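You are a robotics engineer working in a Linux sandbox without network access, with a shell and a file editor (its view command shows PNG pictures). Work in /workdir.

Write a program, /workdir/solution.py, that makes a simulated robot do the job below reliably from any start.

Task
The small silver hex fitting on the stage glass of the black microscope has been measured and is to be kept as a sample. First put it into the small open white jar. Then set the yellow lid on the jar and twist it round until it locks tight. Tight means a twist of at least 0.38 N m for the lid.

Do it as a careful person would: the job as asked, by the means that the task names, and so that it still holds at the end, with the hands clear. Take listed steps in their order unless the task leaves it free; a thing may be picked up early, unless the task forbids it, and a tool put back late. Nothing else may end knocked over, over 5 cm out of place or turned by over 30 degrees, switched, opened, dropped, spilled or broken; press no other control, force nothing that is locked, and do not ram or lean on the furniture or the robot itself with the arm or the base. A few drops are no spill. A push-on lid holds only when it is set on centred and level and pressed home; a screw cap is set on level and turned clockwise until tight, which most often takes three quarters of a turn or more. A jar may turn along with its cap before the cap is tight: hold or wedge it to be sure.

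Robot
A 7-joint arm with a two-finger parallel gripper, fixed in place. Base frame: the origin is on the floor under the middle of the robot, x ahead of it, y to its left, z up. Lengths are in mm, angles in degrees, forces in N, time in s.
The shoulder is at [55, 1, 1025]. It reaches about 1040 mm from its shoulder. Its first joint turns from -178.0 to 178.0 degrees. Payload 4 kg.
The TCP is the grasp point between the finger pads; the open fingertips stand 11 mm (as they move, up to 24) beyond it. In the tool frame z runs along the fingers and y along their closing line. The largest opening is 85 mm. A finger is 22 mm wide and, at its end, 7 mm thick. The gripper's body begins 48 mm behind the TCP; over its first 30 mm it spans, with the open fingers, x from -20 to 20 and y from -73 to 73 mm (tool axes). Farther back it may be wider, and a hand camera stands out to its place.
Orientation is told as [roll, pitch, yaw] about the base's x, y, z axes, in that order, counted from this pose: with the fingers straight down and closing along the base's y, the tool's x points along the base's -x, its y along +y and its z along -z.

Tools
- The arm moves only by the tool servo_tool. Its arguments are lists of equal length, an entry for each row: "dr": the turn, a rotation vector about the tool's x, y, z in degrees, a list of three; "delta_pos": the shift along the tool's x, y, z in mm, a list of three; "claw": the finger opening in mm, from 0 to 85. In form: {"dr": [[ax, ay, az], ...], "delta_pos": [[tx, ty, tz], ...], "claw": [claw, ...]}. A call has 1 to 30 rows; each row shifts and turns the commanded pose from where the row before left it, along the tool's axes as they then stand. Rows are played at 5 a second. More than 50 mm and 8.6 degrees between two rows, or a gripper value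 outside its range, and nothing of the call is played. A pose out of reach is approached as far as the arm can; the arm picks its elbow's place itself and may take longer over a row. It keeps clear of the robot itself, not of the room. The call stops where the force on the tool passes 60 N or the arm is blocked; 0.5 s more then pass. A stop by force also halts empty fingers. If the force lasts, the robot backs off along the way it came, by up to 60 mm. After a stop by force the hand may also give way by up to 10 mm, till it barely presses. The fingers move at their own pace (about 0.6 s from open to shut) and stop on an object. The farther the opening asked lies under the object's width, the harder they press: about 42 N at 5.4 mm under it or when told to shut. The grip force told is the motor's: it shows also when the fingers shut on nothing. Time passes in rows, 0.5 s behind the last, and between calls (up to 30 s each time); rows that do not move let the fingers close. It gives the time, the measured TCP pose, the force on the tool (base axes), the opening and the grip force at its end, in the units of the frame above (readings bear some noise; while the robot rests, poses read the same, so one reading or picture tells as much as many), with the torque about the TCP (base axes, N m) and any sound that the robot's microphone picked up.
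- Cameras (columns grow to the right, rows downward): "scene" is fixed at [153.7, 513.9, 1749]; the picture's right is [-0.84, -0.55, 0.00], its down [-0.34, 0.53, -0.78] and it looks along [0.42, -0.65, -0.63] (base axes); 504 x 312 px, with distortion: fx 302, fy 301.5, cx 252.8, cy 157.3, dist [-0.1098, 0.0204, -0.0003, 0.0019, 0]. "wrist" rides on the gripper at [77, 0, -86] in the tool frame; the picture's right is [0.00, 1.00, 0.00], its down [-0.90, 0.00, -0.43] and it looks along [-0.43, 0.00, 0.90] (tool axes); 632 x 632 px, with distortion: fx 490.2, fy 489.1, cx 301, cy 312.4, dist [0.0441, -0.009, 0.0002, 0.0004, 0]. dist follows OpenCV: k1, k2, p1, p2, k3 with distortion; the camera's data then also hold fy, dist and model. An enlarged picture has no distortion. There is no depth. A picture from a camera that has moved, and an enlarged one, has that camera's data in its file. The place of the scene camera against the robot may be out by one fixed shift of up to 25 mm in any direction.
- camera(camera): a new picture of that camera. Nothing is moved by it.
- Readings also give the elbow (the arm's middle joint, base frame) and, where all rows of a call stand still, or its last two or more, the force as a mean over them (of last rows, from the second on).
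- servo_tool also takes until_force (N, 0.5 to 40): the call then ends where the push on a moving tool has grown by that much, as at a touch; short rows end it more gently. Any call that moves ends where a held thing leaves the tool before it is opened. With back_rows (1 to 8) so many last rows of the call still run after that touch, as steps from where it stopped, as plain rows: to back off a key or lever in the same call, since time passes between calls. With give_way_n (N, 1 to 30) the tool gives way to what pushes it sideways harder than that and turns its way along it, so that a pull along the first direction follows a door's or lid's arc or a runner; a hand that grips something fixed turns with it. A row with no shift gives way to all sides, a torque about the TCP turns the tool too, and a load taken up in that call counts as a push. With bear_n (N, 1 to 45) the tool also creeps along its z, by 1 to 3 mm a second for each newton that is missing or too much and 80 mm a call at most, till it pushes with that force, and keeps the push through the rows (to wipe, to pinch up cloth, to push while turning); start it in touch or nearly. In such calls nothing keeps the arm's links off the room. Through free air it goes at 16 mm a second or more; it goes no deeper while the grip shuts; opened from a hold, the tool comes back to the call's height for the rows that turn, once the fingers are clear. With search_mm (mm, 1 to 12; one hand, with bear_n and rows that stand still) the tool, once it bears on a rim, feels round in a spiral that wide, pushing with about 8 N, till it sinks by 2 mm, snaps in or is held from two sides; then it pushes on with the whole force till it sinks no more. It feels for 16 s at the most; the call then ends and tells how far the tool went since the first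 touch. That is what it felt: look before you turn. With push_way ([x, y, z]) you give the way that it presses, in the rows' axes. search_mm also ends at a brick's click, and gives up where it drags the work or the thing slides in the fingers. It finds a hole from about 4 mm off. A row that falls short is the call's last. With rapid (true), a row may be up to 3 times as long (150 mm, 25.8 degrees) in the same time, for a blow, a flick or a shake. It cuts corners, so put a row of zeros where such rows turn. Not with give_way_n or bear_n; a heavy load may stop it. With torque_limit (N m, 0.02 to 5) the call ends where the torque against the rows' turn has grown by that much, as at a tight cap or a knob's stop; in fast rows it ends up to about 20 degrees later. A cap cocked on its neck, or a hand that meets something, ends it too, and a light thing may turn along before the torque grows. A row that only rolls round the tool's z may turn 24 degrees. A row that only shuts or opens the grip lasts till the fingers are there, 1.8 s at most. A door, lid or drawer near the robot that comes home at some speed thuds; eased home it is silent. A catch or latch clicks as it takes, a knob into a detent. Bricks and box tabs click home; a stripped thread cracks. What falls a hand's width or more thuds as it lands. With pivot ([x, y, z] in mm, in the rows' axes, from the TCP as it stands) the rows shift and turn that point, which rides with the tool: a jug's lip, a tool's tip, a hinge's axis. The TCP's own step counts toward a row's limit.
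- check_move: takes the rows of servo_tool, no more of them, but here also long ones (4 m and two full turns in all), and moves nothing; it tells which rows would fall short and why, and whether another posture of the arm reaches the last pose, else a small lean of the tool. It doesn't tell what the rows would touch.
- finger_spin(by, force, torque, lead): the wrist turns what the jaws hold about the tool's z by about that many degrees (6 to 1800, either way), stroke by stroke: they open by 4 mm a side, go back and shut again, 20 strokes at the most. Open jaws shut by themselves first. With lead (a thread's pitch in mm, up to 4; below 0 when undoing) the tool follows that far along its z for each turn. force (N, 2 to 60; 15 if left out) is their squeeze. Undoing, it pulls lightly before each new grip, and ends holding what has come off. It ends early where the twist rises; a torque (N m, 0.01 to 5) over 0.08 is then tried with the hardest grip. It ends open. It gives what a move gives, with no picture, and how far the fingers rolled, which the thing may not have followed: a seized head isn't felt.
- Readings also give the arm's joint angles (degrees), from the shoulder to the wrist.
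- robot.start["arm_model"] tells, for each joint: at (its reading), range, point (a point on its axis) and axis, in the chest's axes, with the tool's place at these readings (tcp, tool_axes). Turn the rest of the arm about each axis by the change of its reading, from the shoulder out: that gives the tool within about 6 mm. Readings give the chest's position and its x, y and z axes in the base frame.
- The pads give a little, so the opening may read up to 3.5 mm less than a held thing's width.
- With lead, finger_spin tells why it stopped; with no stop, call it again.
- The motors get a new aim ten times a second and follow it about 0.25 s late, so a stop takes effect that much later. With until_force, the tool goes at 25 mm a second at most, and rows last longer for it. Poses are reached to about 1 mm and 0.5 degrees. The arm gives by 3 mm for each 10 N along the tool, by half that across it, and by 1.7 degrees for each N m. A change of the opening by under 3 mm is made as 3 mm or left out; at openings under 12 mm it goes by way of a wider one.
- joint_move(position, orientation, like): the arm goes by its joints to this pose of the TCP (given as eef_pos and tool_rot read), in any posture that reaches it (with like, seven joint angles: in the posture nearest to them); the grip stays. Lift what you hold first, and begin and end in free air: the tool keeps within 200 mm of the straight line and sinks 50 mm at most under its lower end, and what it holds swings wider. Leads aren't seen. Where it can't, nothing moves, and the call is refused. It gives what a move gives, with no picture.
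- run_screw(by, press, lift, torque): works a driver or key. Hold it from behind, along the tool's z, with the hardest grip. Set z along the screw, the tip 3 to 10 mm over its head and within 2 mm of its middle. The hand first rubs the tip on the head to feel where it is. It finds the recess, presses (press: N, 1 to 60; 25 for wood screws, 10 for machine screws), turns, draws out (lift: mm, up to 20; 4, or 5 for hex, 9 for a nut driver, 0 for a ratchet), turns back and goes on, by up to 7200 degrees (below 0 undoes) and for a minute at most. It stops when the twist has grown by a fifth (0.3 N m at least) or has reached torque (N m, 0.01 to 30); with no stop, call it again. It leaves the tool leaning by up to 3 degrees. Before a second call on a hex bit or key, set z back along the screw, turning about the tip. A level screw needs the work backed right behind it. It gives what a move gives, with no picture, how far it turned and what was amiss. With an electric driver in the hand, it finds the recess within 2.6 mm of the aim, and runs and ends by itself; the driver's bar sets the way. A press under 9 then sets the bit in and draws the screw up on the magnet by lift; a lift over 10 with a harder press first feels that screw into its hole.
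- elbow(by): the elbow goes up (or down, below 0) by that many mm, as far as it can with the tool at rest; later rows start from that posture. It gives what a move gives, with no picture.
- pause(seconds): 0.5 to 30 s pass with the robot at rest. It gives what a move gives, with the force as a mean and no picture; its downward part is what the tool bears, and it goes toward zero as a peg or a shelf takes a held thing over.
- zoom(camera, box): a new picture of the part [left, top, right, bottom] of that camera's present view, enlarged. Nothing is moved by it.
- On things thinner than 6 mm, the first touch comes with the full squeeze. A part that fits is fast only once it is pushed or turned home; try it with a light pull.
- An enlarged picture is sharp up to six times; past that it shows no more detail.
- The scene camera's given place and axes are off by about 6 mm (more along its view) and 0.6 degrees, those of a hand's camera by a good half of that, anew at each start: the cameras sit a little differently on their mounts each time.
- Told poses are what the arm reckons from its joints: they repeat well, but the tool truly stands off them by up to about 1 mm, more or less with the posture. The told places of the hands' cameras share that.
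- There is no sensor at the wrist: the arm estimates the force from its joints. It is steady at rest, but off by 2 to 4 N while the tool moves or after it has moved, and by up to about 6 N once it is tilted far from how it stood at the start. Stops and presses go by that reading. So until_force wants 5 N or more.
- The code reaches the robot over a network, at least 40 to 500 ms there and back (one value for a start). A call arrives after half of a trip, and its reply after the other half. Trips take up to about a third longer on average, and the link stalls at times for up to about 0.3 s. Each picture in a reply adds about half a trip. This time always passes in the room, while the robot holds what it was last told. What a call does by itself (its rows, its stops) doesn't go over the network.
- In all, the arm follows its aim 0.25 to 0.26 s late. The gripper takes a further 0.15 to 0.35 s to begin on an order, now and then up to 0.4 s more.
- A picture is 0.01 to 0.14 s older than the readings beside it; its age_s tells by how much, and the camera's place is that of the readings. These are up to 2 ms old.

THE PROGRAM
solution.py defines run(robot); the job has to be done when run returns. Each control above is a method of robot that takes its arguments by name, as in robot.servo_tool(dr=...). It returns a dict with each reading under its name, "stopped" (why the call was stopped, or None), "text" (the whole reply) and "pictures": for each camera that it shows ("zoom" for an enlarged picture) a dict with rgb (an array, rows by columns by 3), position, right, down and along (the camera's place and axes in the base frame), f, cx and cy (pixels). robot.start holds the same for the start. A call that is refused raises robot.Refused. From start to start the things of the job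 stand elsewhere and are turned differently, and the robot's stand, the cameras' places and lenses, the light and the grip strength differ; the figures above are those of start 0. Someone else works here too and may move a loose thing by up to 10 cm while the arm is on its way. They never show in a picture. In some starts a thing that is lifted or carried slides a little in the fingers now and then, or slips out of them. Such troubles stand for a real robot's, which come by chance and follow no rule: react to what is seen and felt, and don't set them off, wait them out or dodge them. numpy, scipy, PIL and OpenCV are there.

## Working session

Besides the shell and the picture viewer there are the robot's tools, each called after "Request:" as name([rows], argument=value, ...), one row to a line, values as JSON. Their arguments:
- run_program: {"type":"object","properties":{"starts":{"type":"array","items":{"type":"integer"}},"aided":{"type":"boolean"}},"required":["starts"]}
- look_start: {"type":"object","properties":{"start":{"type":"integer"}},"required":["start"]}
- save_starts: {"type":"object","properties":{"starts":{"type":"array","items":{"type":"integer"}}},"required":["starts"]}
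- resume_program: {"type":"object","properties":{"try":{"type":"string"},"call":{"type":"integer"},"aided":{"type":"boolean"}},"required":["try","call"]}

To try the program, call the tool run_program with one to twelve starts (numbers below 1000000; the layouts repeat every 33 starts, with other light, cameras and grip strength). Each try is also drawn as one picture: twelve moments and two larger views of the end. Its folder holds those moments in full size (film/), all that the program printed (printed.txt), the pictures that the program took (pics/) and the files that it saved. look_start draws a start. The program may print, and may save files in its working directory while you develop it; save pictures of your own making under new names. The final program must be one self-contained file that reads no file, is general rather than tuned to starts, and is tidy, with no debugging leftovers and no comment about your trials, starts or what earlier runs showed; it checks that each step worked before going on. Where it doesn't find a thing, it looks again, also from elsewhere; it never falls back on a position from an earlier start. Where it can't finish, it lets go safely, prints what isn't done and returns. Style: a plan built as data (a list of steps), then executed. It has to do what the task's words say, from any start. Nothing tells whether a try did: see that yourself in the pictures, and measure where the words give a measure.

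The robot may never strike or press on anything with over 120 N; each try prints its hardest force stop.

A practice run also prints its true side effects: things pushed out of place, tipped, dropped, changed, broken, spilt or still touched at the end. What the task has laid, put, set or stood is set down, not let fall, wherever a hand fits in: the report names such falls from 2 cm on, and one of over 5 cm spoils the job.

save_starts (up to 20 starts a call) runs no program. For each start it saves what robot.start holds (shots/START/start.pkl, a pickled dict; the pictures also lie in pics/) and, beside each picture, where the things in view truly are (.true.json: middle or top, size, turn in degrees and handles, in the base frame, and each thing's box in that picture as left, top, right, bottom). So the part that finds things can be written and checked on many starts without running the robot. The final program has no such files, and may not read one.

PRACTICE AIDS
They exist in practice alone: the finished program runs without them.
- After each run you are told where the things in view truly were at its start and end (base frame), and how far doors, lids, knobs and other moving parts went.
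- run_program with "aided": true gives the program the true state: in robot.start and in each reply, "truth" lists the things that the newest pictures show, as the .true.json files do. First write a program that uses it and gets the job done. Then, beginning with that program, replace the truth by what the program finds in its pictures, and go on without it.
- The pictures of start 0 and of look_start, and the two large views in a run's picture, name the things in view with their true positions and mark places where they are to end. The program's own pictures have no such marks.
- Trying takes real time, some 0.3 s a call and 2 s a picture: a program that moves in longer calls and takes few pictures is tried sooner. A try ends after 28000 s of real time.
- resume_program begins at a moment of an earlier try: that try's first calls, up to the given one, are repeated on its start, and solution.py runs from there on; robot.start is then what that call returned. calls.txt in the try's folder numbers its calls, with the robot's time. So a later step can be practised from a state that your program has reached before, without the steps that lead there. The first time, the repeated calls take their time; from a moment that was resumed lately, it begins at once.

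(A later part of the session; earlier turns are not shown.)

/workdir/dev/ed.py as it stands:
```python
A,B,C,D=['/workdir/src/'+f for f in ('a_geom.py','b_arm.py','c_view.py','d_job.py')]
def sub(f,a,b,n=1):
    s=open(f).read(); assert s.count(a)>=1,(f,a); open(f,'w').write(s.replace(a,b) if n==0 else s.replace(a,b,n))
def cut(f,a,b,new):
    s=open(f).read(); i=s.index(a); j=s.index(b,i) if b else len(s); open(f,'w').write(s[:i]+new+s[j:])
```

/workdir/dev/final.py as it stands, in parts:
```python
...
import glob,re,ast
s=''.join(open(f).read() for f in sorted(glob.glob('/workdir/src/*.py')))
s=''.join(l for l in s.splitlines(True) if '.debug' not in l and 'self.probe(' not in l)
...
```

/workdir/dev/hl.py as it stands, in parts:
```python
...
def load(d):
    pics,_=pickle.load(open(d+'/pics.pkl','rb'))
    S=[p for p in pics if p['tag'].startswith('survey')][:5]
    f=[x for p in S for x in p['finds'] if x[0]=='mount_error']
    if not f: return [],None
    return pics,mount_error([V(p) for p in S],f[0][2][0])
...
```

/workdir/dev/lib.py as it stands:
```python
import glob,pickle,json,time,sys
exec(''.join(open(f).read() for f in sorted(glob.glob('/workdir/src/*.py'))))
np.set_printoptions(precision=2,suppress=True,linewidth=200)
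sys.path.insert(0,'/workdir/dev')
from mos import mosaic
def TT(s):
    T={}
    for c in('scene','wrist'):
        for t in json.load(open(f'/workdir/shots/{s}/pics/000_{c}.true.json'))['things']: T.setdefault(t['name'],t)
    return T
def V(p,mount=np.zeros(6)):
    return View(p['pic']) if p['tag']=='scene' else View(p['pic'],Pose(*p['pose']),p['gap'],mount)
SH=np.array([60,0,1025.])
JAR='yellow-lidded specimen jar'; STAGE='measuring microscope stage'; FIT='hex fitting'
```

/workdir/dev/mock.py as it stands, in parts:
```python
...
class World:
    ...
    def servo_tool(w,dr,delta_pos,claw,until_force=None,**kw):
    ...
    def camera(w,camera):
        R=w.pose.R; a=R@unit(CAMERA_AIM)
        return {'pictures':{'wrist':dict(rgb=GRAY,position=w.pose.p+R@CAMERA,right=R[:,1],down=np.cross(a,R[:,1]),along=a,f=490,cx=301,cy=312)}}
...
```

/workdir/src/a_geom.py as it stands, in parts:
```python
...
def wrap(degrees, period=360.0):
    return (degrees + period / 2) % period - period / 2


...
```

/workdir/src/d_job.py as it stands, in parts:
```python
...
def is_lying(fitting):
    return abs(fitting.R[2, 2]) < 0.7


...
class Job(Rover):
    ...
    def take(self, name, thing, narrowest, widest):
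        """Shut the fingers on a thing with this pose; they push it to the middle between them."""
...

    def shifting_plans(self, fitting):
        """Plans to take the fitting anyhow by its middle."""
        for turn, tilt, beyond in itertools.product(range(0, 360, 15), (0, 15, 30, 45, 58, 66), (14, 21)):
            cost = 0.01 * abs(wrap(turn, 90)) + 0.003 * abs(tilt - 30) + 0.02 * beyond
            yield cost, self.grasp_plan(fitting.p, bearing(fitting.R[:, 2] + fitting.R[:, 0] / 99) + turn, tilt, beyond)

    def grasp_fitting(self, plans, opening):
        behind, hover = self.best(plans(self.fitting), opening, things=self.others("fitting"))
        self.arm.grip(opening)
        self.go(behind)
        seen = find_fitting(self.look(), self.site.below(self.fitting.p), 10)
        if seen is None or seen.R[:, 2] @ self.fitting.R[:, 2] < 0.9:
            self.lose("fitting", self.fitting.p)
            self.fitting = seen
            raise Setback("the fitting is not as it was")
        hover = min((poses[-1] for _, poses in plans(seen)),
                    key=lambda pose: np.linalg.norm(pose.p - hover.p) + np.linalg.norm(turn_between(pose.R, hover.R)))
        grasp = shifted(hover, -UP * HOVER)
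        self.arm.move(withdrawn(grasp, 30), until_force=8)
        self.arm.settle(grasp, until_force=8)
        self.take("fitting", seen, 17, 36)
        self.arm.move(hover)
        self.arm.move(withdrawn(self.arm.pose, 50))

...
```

View /workdir/dev/injar_092.png

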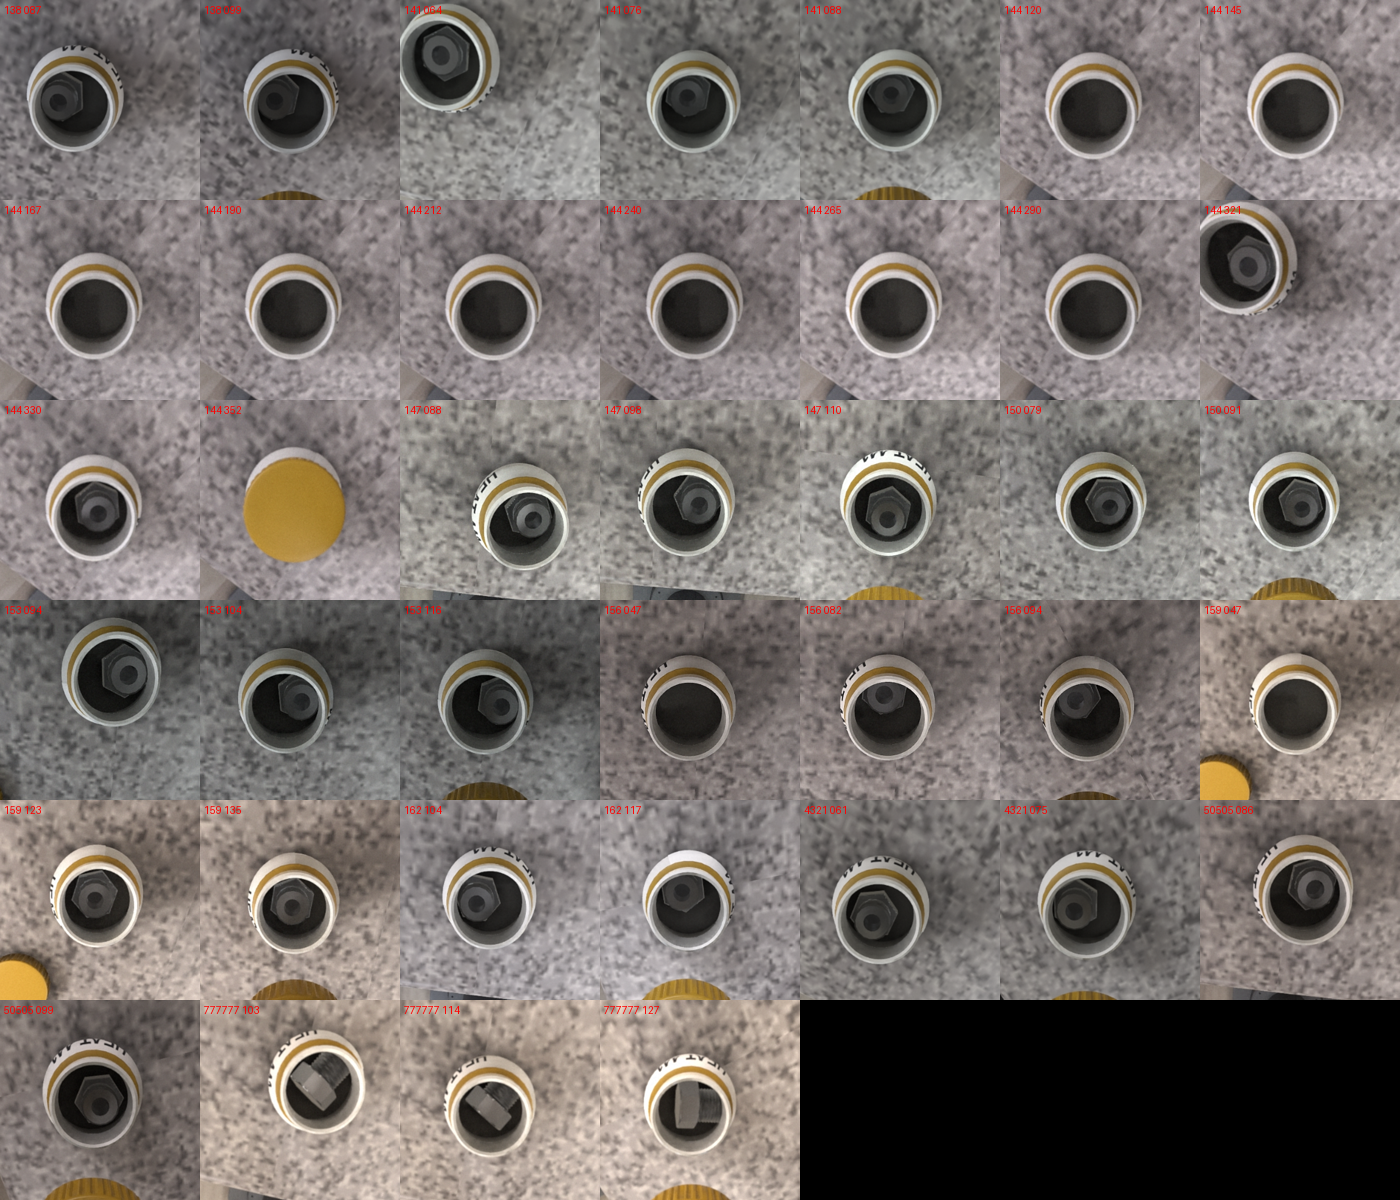

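View /workdir/runs/092_start144/film.png

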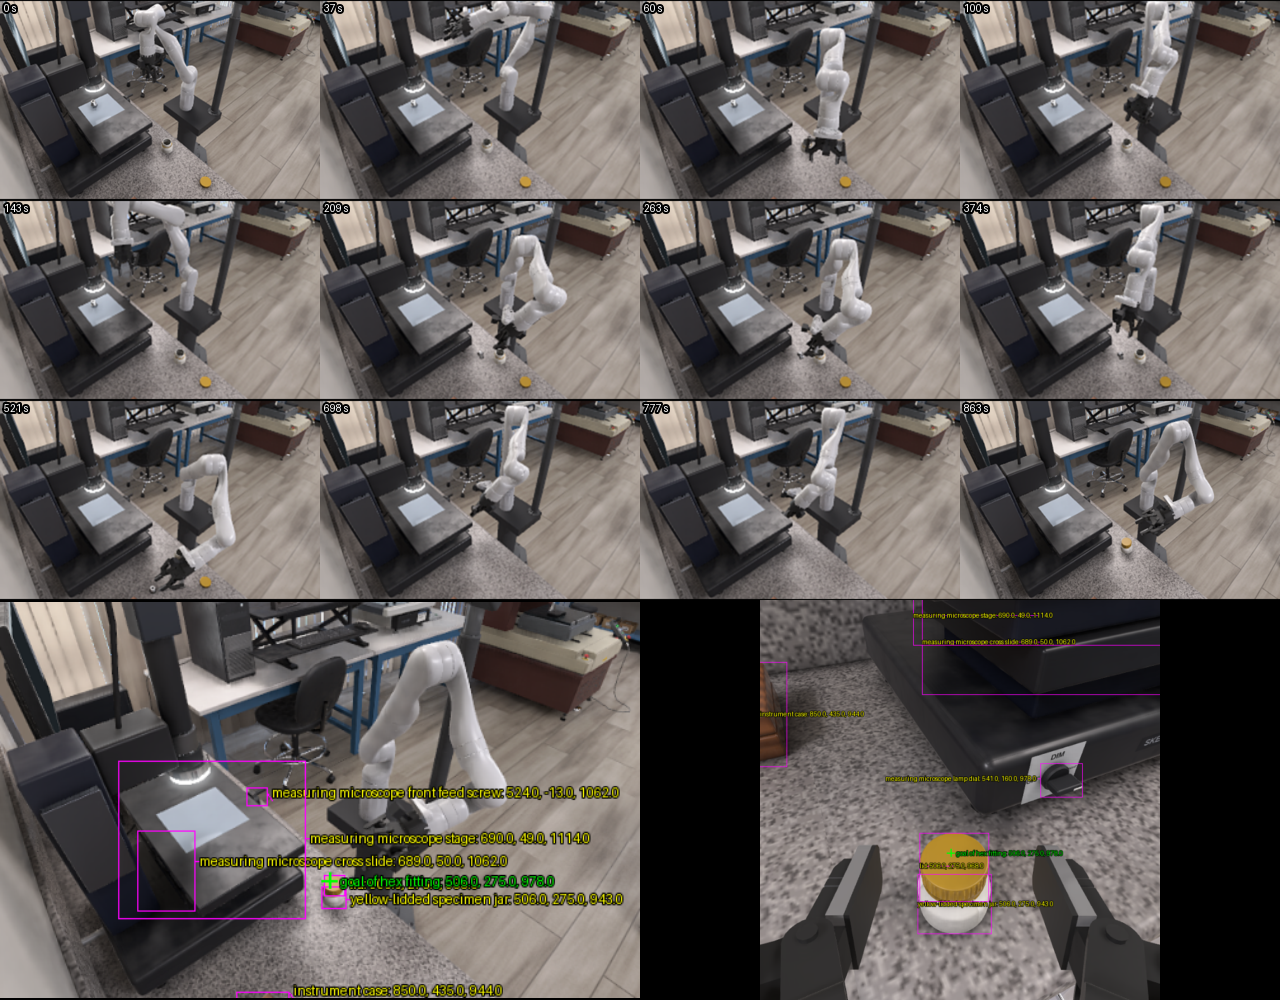

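```bash
cd /workdir && ls runs/092_start144/pics | grep wrist.png | tr '\n' ' '; echo; sed -n 110,150p runs/092_start144/calls.txt | tr '\n' ';'; python - <<'E'
import json,glob
for j in sorted(glob.glob('runs/092_start144/pics/*_wrist.json')):
    n=int(j.split('/')[-1][:3])
    if 110<n<325:
        m=json.load(open(j)); print(n,[round(x) for x in m['position']],[round(x,2) for x in m['along']])
E
```

```text
000_wrist.png 005_wrist.png 009_wrist.png 013_wrist.png 017_wrist.png 021_wrist.png 025_wrist.png 028_wrist.png 032_wrist.png 036_wrist.png 040_wrist.png 044_wrist.png 048_wrist.png 052_wrist.png 056_wrist.png 060_wrist.png 065_wrist.png 070_wrist.png 074_wrist.png 085_wrist.png 092_wrist.png 100_wrist.png 115_wrist.png 120_wrist.png 126_wrist.png 132_wrist.png 145_wrist.png 149_wrist.png 155_wrist.png 167_wrist.png 172_wrist.png 177_wrist.png 190_wrist.png 194_wrist.png 200_wrist.png 212_wrist.png 216_wrist.png 222_wrist.png 236_wrist.png 240_wrist.png 245_wrist.png 249_wrist.png 261_wrist.png 265_wrist.png 269_wrist.png 274_wrist.png 285_wrist.png 290_wrist.png 295_wrist.png 300_wrist.png 310_wrist.png 313_wrist.png 321_wrist.png 326_wrist.png 330_wrist.png 334_wrist.png 342_wrist.png 352_wrist.png 380_wrist.png 384_wrist.png 396_wrist.png 401_wrist.png 416_wrist.png 419_wrist.png 435_wrist.png 450_wrist.png 453_wrist.png 470_wrist.png 473_wrist.png 488_wrist.png 491_wrist.png 508_wrist.png 511_wrist.png 514_wrist.png 524_wrist.png 
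110 223.7 s servo_tool;111 225.0 s servo_tool;112 226.7 s joint_move;113 232.8 s joint_move;114 233.9 s servo_tool;115 234.1 s camera;116 235.8 s servo_tool;117 238.4 s joint_move;118 239.5 s servo_tool;119 239.7 s camera;120 242.5 s servo_tool;121 247.9 s joint_move;122 249.2 s joint_move;123 250.4 s servo_tool;124 250.5 s camera;125 252.9 s servo_tool;126 254.8 s servo_tool;127 256.6 s servo_tool;128 257.9 s servo_tool;129 259.6 s servo_tool;130 262.7 s servo_tool;131 263.8 s servo_tool;132 265.6 s joint_move;133 271.8 s joint_move;134 272.9 s servo_tool;135 273.1 s camera;136 274.6 s servo_tool;137 278.9 s joint_move;138 279.9 s servo_tool;139 280.1 s camera;140 285.5 s servo_tool;141 288.5 s joint_move;142 289.9 s joint_move;143 291.0 s servo_tool;144 291.2 s camera;145 293.3 s servo_tool;146 295.2 s servo_tool;147 297.0 s servo_tool;148 298.3 s servo_tool;149 300.0 s servo_tool;150 303.0 s servo_tool;115 [536, 327, 1179] [-0.14, 0.12, -0.98]
120 [525, 378, 1116] [-0.33, -0.27, -0.9]
126 [516, 170, 1179] [-0.11, 0.15, -0.98]
132 [544, 301, 1104] [0.05, -0.06, -1.0]
145 [523, 380, 1116] [-0.33, -0.28, -0.9]
149 [556, 292, 1183] [-0.01, -0.01, -1.0]
155 [545, 302, 1105] [0.05, -0.06, -1.0]
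167 [525, 378, 1116] [-0.33, -0.27, -0.9]
172 [599, 270, 1178] [-0.17, 0.07, -0.98]
177 [545, 302, 1105] [0.05, -0.06, -1.0]
190 [524, 379, 1116] [-0.33, -0.27, -0.9]
194 [594, 263, 1179] [-0.15, 0.1, -0.98]
200 [546, 303, 1105] [0.05, -0.06, -1.0]
212 [524, 379, 1116] [-0.33, -0.27, -0.9]
216 [558, 293, 1183] [-0.01, -0.01, -1.0]
222 [547, 296, 1102] [0.07, -0.03, -1.0]
236 [512, 406, 1178] [-0.05, -0.18, -0.98]
240 [524, 379, 1116] [-0.33, -0.27, -0.9]
245 [585, 380, 1183] [-0.01, -0.01, -1.0]
249 [592, 436, 1097] [-0.16, -0.08, -0.98]
261 [547, 371, 1179] [-0.18, -0.04, -0.98]
265 [524, 378, 1116] [-0.33, -0.27, -0.9]
269 [575, 429, 1183] [-0.01, -0.0, -1.0]
274 [626, 419, 1083] [0.56, -0.2, -0.8]
285 [536, 326, 1179] [-0.14, 0.12, -0.98]
290 [525, 379, 1116] [-0.33, -0.27, -0.9]
295 [684, 401, 1184] [-0.01, -0.01, -1.0]
300 [592, 426, 1083] [0.57, -0.18, -0.8]
310 [456, 222, 1140] [0.18, 0.57, -0.8]
313 [482, 307, 1131] [0.18, 0.57, -0.8]
321 [524, 378, 1115] [-0.34, -0.28, -0.9]
```

```bash
cd /workdir && python - <<'E'
from PIL import Image,ImageDraw
ns=[126,132,155,177,200,222]
W=Image.new('RGB',(3*480,2*480))
for k,n in enumerate(ns):
    im=Image.open(f'runs/092_start144/pics/{n:03d}_wrist.png').convert('RGB').resize((480,480)); ImageDraw.Draw(im).text((4,4),str(n),fill=(255,0,0)); W.paste(im,(480*(k%3),480*(k//3)))
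W.save('dev/m144.png')
E
cat dev/harness.py | head -120
```

```text
import pickle, sys, time, traceback
_run = run
ATTEMPTS = 9
def run(robot):
    sys.stdout = open('log.txt', 'w', buffering=1)
    np.set_printoptions(precision=1, suppress=True, linewidth=220)
    pics, T, G = [], {}, globals()
    short = {'hex fitting': 'fit', 'yellow-lidded specimen jar': 'jar', 'lid': 'lid'}
    def who(n=3):
        return '<'.join(f.name for f in traceback.extract_stack()[::-1] if f.name not in ('who', 'call', 'look', 'play', '<genexpr>', 'wrapped', 'run', '<module>', '_run_code', '_run_module_as_main'))[:70]
    def note(r):
        for t in r.get('truth') or []: T[t['name']] = t
    def truth(r):
        out = []
        d = {short[t['name']]: t for t in r.get('truth') or [] if t['name'] in short}
        for n, t in d.items(): out.append(f"{n}{[int(v) for v in t['centre']]}y{t.get('yaw'):.0f}t{t.get('tilt')}")
        if 'jar' in d and 'lid' in d and d['lid']['centre'][2] > 950: out.append(f"REL {wrap(d['lid']['yaw'] - d['jar']['yaw']):.0f}")
        return ' '.join(out)
    note(robot.start); print('start', truth(robot.start))
    class Spy:
        start, Refused, n = robot.start, robot.Refused, 0
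        def __getattr__(s, name):
            def call(**kw):
                Spy.n += 1
                try: r = getattr(robot, name)(**kw)
                except robot.Refused as e:
                    print(Spy.n, name, 'REFUSED', str(e)[:150], who()); raise
                if name == 'check_move':
                    if 'would fall short' in r: print(Spy.n, 'check_move SHORT', r['text'][:200].replace('\n', ' '), who())
                elif name == 'zoom': pass
                elif name == 'camera':
                    note(r); print(Spy.n, f'PIC {len(pics)}', who(), '|', truth(r))
                    pics.append(dict(tag=who(), pic=r['pictures'][kw['camera']], pose=tuple(job[0].arm.pose), truth=r.get('truth'), gap=job[0].arm.gap, mount=job[0].mount if job else None, finds=[], site=(job[0].site.origin, job[0].site.yaw) if job[0].site else None))
                else:
                    R = Rotation.from_euler('xyz', r['tool_rot'], degrees=True).as_matrix() @ TOOL_AT_ZERO
                    extra = [l for l in r['text'].split('\n') if l.split(':')[0] not in ('t', 'eef_pos', 'tool_rot', 'wrist_force', 'mean force', 'ft_torque', 'finger_gap', 'finger_force', 'joint angles', 'elbow', 'chest position', 'chest axes', "joints allow a turn about the tool's z of")]
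                    print(Spy.n, f"t{r['t']:.0f}", name[:5], '<'.join(who().split('<')[:3]), np.array(r['eef_pos']), f"h{heading_of(R):.1f} t{np.degrees(np.arccos(np.clip(-R[2,2],-1,1))):.1f} r{np.degrees(R[2,1]):.1f}", 'F', np.array(r['wrist_force']), 'Tz', r['ft_torque'][2], 'g', r['finger_gap'], r['finger_force'], 'q', np.round(r['joint angles']).astype(int), ' '.join(extra)[:130])
                return r
            return call
    def spy(name):
        f = G[name]
        def wrapped(view, *a):
            t = time.process_time(); r = f(view, *a); v = view[0] if isinstance(view, list) else view
            s = r if not isinstance(r, (Pose, Site)) else (r.origin, round(r.yaw, 1)) if isinstance(r, Site) else (r.p, 'axis', np.degrees(r.R[:2, 2]))
            print('   ', name, s, [round(float(x), 2) for x in getattr(v, 'debug', ())], f'{time.process_time() - t:.1f}s')
            if pics: pics[-1]['finds'].append((name, tuple(r) if isinstance(r, Pose) else (r.origin, r.yaw) if isinstance(r, Site) else r, [tuple(x) if isinstance(x, Pose) else x for x in a if not isinstance(x, Site)]))
            return r
        G[name] = wrapped
    for name in [n for n in G if n.startswith('find_') and n not in ('find_loose_lid', 'find_capped_jar')] + ['fit_glass', 'pick_out_fitting', 'mount_error', 'jar_shows', 'jar_is_filled']: spy(name)
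    job = []; init = Job.__init__
    def keep(self, r): init(self, r); job.append(self)
    Job.__init__ = keep
    def probe(self, *v):
        if 'truth' in robot.start and 'PROBES' in G:
            Spy.n += 1; print('# probe', np.array(v), truth(robot.camera(camera='wrist')))
        else: print('# probe', np.array(v))
    Job.probe = probe
    def plain(v):
        if isinstance(v, Pose): return ('Pose', v.p, v.R)
        if isinstance(v, Hold): return ('Hold',) + tuple(map(plain, v))
        if isinstance(v, Site): return ('Site', v.origin, v.yaw)
        if isinstance(v, dict): return v.copy()
        if isinstance(v, list) and v and isinstance(v[0], Pose): return []
        if isinstance(v, tuple): return ('tuple',) + tuple(map(plain, v))
        return v
    def fancy(v):
        if isinstance(v, tuple): return Pose(*v[1:]) if v[0] == 'Pose' else Site(*v[1:]) if v[0] == 'Site' else Hold(*map(fancy, v[1:])) if v[0] == 'Hold' else tuple(map(fancy, v[1:]))
        return v
    states = {}
    def marked(step):
        def action(j):
            print('STEP', step.name, 'call', Spy.n)
            states[Spy.n] = dict(step=step.name, job={k: plain(v) for k, v in j.__dict__.items() if k not in ('robot', 'arm', 'kinematics', 'overview')}, claw=j.arm.claw,
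                start={**{k: Spy.start[k] for k in ('arm_model', 'chest position')}, **{k: v for k, v in j.arm.reading.items() if k not in ('pictures', 'truth')}})
            pickle.dump(states, open('states.pkl', 'wb'))
            step.action(j)
        return step._replace(action=action)
    PLAN[:] = map(marked, PLAN)
    if 'STATE' in G:
        import base64
        st = pickle.loads(base64.b64decode(STATE)); Spy.start = st['start']; Spy.n = st['n']
        def keep(self, r):
            init(self, r); job.append(self); self.arm.claw = st['claw']
            for k, v in st['job'].items(): setattr(self, k, fancy(v))
        Job.__init__ = keep
    try: _run(Spy())
    except Exception: traceback.print_exc(file=sys.stdout)
    finally: pickle.dump((pics, T), open('pics.pkl', 'wb'))
```

View /workdir/dev/m144.png

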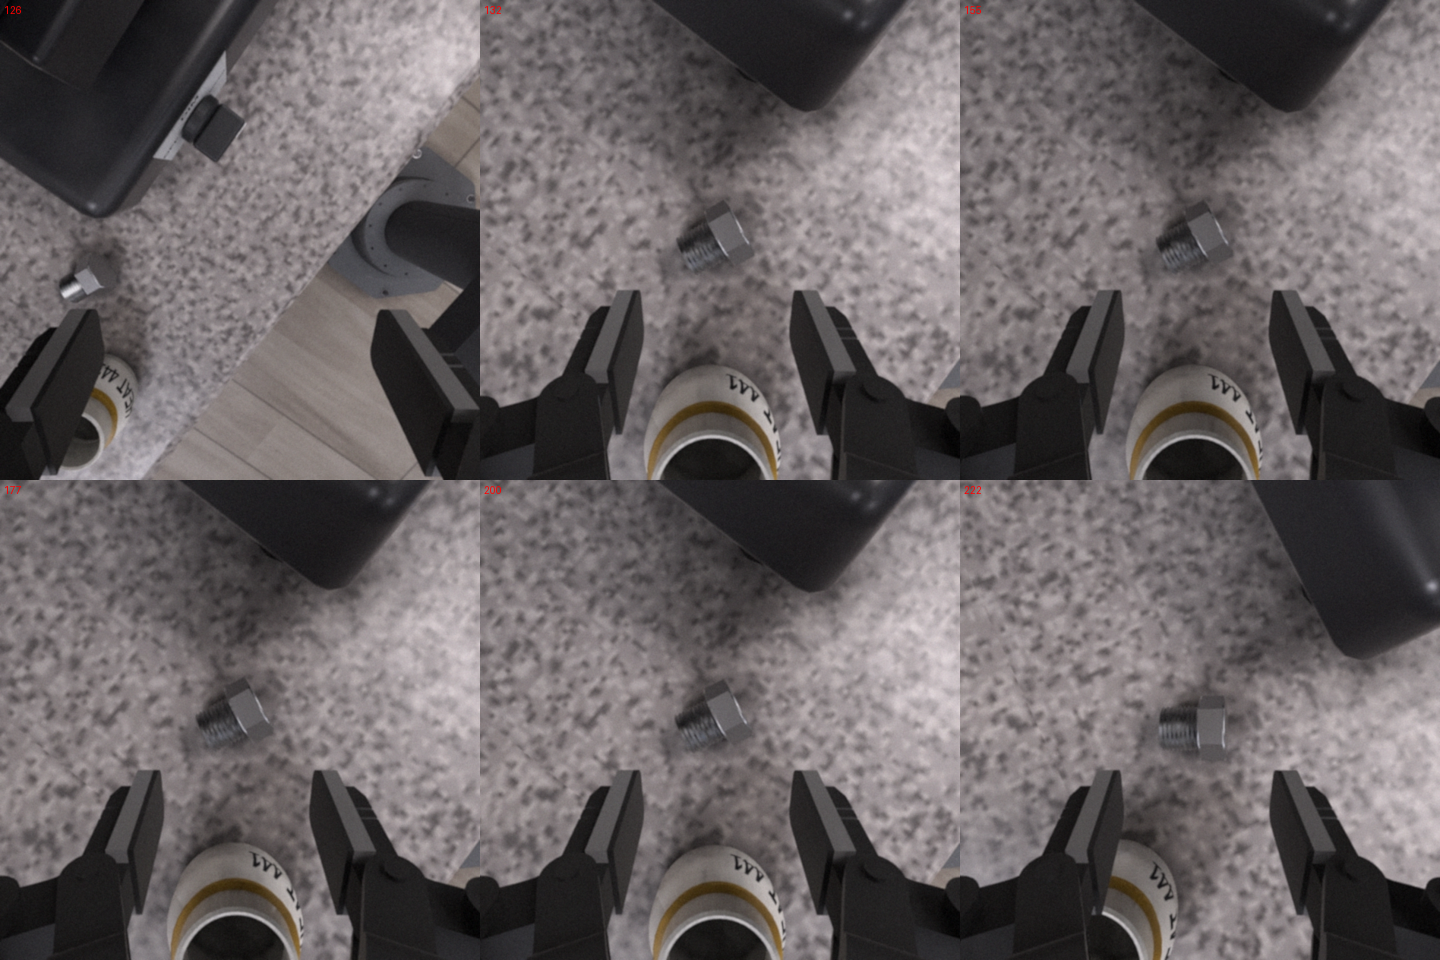

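```bash
cd /workdir && cp solution.py dev/solution_v090.py && cat > solution.py <<'E'
def run(robot):
    s = robot.start
    print('gap after shutting', s['finger_gap'], s['finger_force'], s['eef_pos'])
    for k in range(3):
        r = robot.servo_tool(dr=[[0,0,0]]*3, delta_pos=[[0,0,-8]]*3, claw=[0]*3)
        print(r['finger_gap'], r['eef_pos'], r['stopped'])
    r = robot.servo_tool(dr=[[0,0,7]]*6+[[0,0,-7]]*6, delta_pos=[[0,0,0]]*12, claw=[0]*12)
    print(r['finger_gap'], r['eef_pos'], r['stopped'])
    robot.camera(camera='wrist')
    r = robot.servo_tool(dr=[[0,0,0]]*9, delta_pos=[[0,0,7.9]]*9, claw=[0]*9, until_force=6)
    print(r['finger_gap'], r['eef_pos'], r['stopped'])
    robot.servo_tool(dr=[[0,0,0]], delta_pos=[[0,0,0]], claw=[50])
E
```

```text
(no output)
```

Request:
resume_program(try="092_start144", call=127)

```text
start 144: the program ran to its end; ended at 267 s after 7 calls; force stops 0; side effects: none; picture: runs/093_start144/film.png
truly, at the start (base frame, mm): hex fitting middle [705.0, 17.0, 1155.0], turned 160.0 degrees; yellow-lidded specimen jar middle [504.0, 276.0, 943.0], turned -21.0 degrees; measuring microscope front feed screw middle [524.0, -13.0, 1062.0], turned to 0.0 degrees (shut -3600.0, open 3600.0); measuring microscope stage middle [690.0, 49.0, 1114.0], slid to 0.0 (shut -20.0, open 20.0); measuring microscope cross slide middle [689.0, 50.0, 1062.0], slid to 0.0 (shut -20.0, open 20.0); fourth counter unit shallow drawer middle [630.0, -60.0, 765.0], slid to 0.0 (shut 0.0, open 394.0)
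truly, at the end (base frame, mm): hex fitting middle [558.0, 292.0, 926.0], turned -180.0 degrees; yellow-lidded specimen jar middle [500.0, 359.0, 943.0], turned -21.0 degrees; lid middle [500.0, 515.0, 921.0], turned -90.0 degrees; measuring microscope cross slide middle [689.0, 50.0, 1062.0], slid to 0.0 (shut -20.0, open 20.0); instrument case middle [850.0, 435.0, 944.0], turned -90.0 degrees; measuring microscope stage middle [690.0, 49.0, 1114.0], slid to 0.0 (shut -20.0, open 20.0); measuring microscope front feed screw middle [524.0, -13.0, 1062.0], turned to 0.0 degrees (shut -3600.0, open 3600.0); micrometer case middle [600.0, 715.0, 926.0], turned -90.0 degrees
truly, parts that move: measuring microscope front feed screw turns from -3600 (shut) to 3600 (open) degrees: 0 at the start, 0 to 0 on the way, 0 at the end; measuring microscope stage slides from -20 (shut) to 20 (open) mm: 0 at the start, 0 to 0 on the way, 0 at the end; measuring microscope cross slide slides from -20 (shut) to 20 (open) mm: 0 at the start, 0 to 0 on the way, 0 at the end; fourth counter unit shallow drawer slides from 0 (shut) to 394 (open) mm: 0 at the start, 0 to 0 on the way, 0 at the end; measuring microscope head slides from 0 (shut) to 40 (open) mm: 10 at the start, 10 to 10 on the way, 10 at the end; third counter unit shallow drawer slides from 0 (shut) to 394 (open) mm: 0 at the start, 0 to 0 on the way, 0 at the end; third counter unit medium drawer slides from 0 (shut) to 394 (open) mm: 0 at the start, 0 to 0 on the way, 0 at the end
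gap after shutting 38.2 22.0 [547.9, 299.8, 944.7]
34.7 [541.3, 309.7, 965.8] None
0.0 [540.5, 310.3, 966.1] stopped in row 1: the held thing left the tool; the commanded pose is now the measured one
0.0 [533.6, 320.8, 987.6] None
0.0 [533.8, 320.0, 986.9] None
0.0 [544.3, 306.2, 958.5] stopped in row 6: the force on the tool changed by as much as was asked; the commanded pose now lies on the row's line, as far along as the tool got
```

```bash
cd /workdir && python - <<'E'
exec(open('dev/ed.py').read())
import glob
F=[f for f in glob.glob('src/*.py') if 'def shifting_plans' in open(f).read()][0]
s=open(F).read()
a='''        """Plans to take the fitting anyhow by its middle."""
'''
b='''        """Plans to take the fitting anyhow by its middle; across its diagonal only as a last resort."""
'''
assert s.count(a)==1; s=s.replace(a,b)
a='''            cost = 0.01 * abs(wrap(turn, 90)) + 0.003 * abs(tilt - 30) + 0.02 * beyond
'''
b='''            askew = abs(wrap(turn, 90))
            cost = (is_lying(fitting) and askew > 15) + 0.01 * askew + 0.003 * abs(tilt - 30) + 0.02 * beyond
'''
assert s.count(a)==1; s=s.replace(a,b)
a='self.take("fitting", seen, 17, 36)'
assert s.count(a)==1; s=s.replace(a,'self.take("fitting", seen, 17, min(41, opening - 2))')
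open(F,'w').write(s)
E
python dev/final.py; diff dev/solution_v090.py solution.py; (timeout 550 python dev/mock.py "range(0,33,3)" "[0]" 2>&1 | tail -14 | cut -c1-200); python dev/final.py; diff dev/solution_v090.py solution.py | wc -l
```

```text
1572 lines
1301c1301
<         """Plans to take the fitting anyhow by its middle."""
---
>         """Plans to take the fitting anyhow by its middle; across its diagonal only as a last resort."""
1303c1303,1304
<             cost = 0.01 * abs(wrap(turn, 90)) + 0.003 * abs(tilt - 30) + 0.02 * beyond
---
>             askew = abs(wrap(turn, 90))
>             cost = (is_lying(fitting) and askew > 15) + 0.01 * askew + 0.003 * abs(tilt - 30) + 0.02 * beyond
1320c1321
<         self.take("fitting", seen, 17, 36)
---
>         self.take("fitting", seen, 17, min(41, opening - 2))
0 bad of 11
1572 lines
13
```

Request:
run_program(starts=[144])

```text
start 144: the program ran to its end; ended at 622 s after 290 calls; force stops 0; side effects: none; picture: runs/094_start144/film.png
truly, at the start (base frame, mm): hex fitting middle [705.0, 17.0, 1155.0], turned 160.0 degrees; yellow-lidded specimen jar middle [504.0, 276.0, 943.0], turned -21.0 degrees; measuring microscope front feed screw middle [524.0, -13.0, 1062.0], turned to 0.0 degrees (shut -3600.0, open 3600.0); measuring microscope stage middle [690.0, 49.0, 1114.0], slid to 0.0 (shut -20.0, open 20.0); measuring microscope cross slide middle [689.0, 50.0, 1062.0], slid to 0.0 (shut -20.0, open 20.0); fourth counter unit shallow drawer middle [630.0, -60.0, 765.0], slid to 0.0 (shut 0.0, open 394.0)
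truly, at the end (base frame, mm): hex fitting middle [548.0, 275.0, 926.0], turned 91.0 degrees; yellow-lidded specimen jar middle [503.0, 276.0, 943.0], turned -20.0 degrees; measuring microscope lamp dial middle [541.0, 160.0, 978.0], turned to 180.0 degrees (shut 0.0, open 180.0); lid middle [500.0, 515.0, 921.0], turned -90.0 degrees; measuring microscope front feed screw middle [524.0, -13.0, 1062.0], turned to 0.0 degrees (shut -3600.0, open 3600.0); measuring microscope cross slide middle [689.0, 50.0, 1062.0], slid to 0.0 (shut -20.0, open 20.0); measuring microscope stage middle [690.0, 49.0, 1114.0], slid to 0.0 (shut -20.0, open 20.0); instrument case middle [850.0, 435.0, 944.0], turned -90.0 degrees
truly, parts that move: measuring microscope front feed screw turns from -3600 (shut) to 3600 (open) degrees: 0 at the start, 0 to 0 on the way, 0 at the end; measuring microscope stage slides from -20 (shut) to 20 (open) mm: 0 at the start, 0 to 0 on the way, 0 at the end; measuring microscope cross slide slides from -20 (shut) to 20 (open) mm: 0 at the start, 0 to 0 on the way, 0 at the end; fourth counter unit shallow drawer slides from 0 (shut) to 394 (open) mm: 0 at the start, 0 to 0 on the way, 0 at the end; measuring microscope head slides from 0 (shut) to 40 (open) mm: 10 at the start, 10 to 10 on the way, 10 at the end; measuring microscope side feed screw turns from -3600 (shut) to 3600 (open) degrees: 0 at the start, 0 to 0 on the way, 0 at the end; measuring microscope power button slides from 0 (shut) to 3 (open) mm: -0 at the start, -0 to -0 on the way, -0 at the end; measuring microscope zero button slides from 0 (shut) to 3 (open) mm: -0 at the start, -0 to -0 on the way, -0 at the end
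put the fitting into the jar: the arm did not get there (stopped in row 22: the held thing left the tool; the commanded pose is now the measured one)
put the fitting into the jar: the arm did not get there (stopped in row 19: the held thing left the tool; the commanded pose is now the measured one)
shift the fitting to where it can be taken: the fitting is not as it was
shift the fitting to where it can be taken: the fitting is not as it was
shift the fitting to where it can be taken: the fitting is not as it was
shift the fitting to where it can be taken: the fitting is not as it was
shift the fitting to where it can be taken: the fitting is not as it was
shift the fitting to where it can be taken: the fitting is not as it was
shift the fitting to where it can be taken: the fitting is not as it was
shift the fitting to where it can be taken: the fitting is not as it was
shift the fitting to where it can be taken: the fitting is not as it was
shift the fitting to where it can be taken: the fitting is not as it was
Not done: find the fitting; shift the fitting to where it can be taken; take the fitting; put the fitting into the jar; take the lid; set the lid on the jar; run the lid down its thread; wedge the jar; twist the lid tight; put the jar back.
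```

```bash
cd /workdir && python - <<'E'
import json,glob
from PIL import Image,ImageDraw
L=[]
for j in sorted(glob.glob('runs/094_start144/pics/*_wrist.json')):
    n=int(j.split('/')[-1][:3])
    if 110<n<245:
        m=json.load(open(j)); print(n,[round(x) for x in m['position']],[round(x,2) for x in m['along']]); L.append(n)
E
```

```text
113 [535, 325, 1178] [-0.14, 0.12, -0.98]
118 [524, 377, 1116] [-0.34, -0.27, -0.9]
124 [514, 170, 1178] [-0.1, 0.14, -0.98]
130 [404, 207, 1083] [0.56, -0.19, -0.8]
142 [511, 405, 1179] [-0.05, -0.17, -0.98]
147 [522, 378, 1116] [-0.33, -0.28, -0.9]
151 [487, 312, 1178] [-0.07, -0.17, -0.98]
157 [465, 367, 1082] [0.3, -0.3, -0.9]
164 [522, 377, 1116] [-0.33, -0.27, -0.9]
168 [568, 321, 1178] [-0.18, -0.03, -0.98]
174 [466, 368, 1081] [0.3, -0.31, -0.9]
181 [523, 378, 1115] [-0.33, -0.27, -0.9]
186 [555, 278, 1179] [-0.13, 0.13, -0.98]
191 [465, 366, 1082] [0.3, -0.3, -0.9]
198 [523, 378, 1116] [-0.33, -0.27, -0.9]
204 [512, 361, 1179] [0.03, -0.18, -0.98]
210 [465, 367, 1081] [0.31, -0.3, -0.9]
217 [522, 378, 1116] [-0.33, -0.27, -0.9]
221 [568, 321, 1179] [-0.18, -0.03, -0.98]
226 [465, 367, 1080] [0.31, -0.3, -0.9]
233 [523, 378, 1116] [-0.33, -0.27, -0.9]
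238 [554, 278, 1178] [-0.13, 0.13, -0.98]
243 [465, 367, 1081] [0.31, -0.3, -0.9]
```

```bash
cd /workdir && python - <<'E'
from PIL import Image,ImageDraw
ns=[151,157,168]
W=Image.new('RGB',(3*440,440))
for k,n in enumerate(ns):
    im=Image.open(f'runs/094_start144/pics/{n:03d}_wrist.png').convert('RGB').resize((440,440)); ImageDraw.Draw(im).text((4,4),str(n),fill=(255,0,0)); W.paste(im,(440*(k%3),0))
W.save('dev/m144.png')
E
```

```text
(no output)
```

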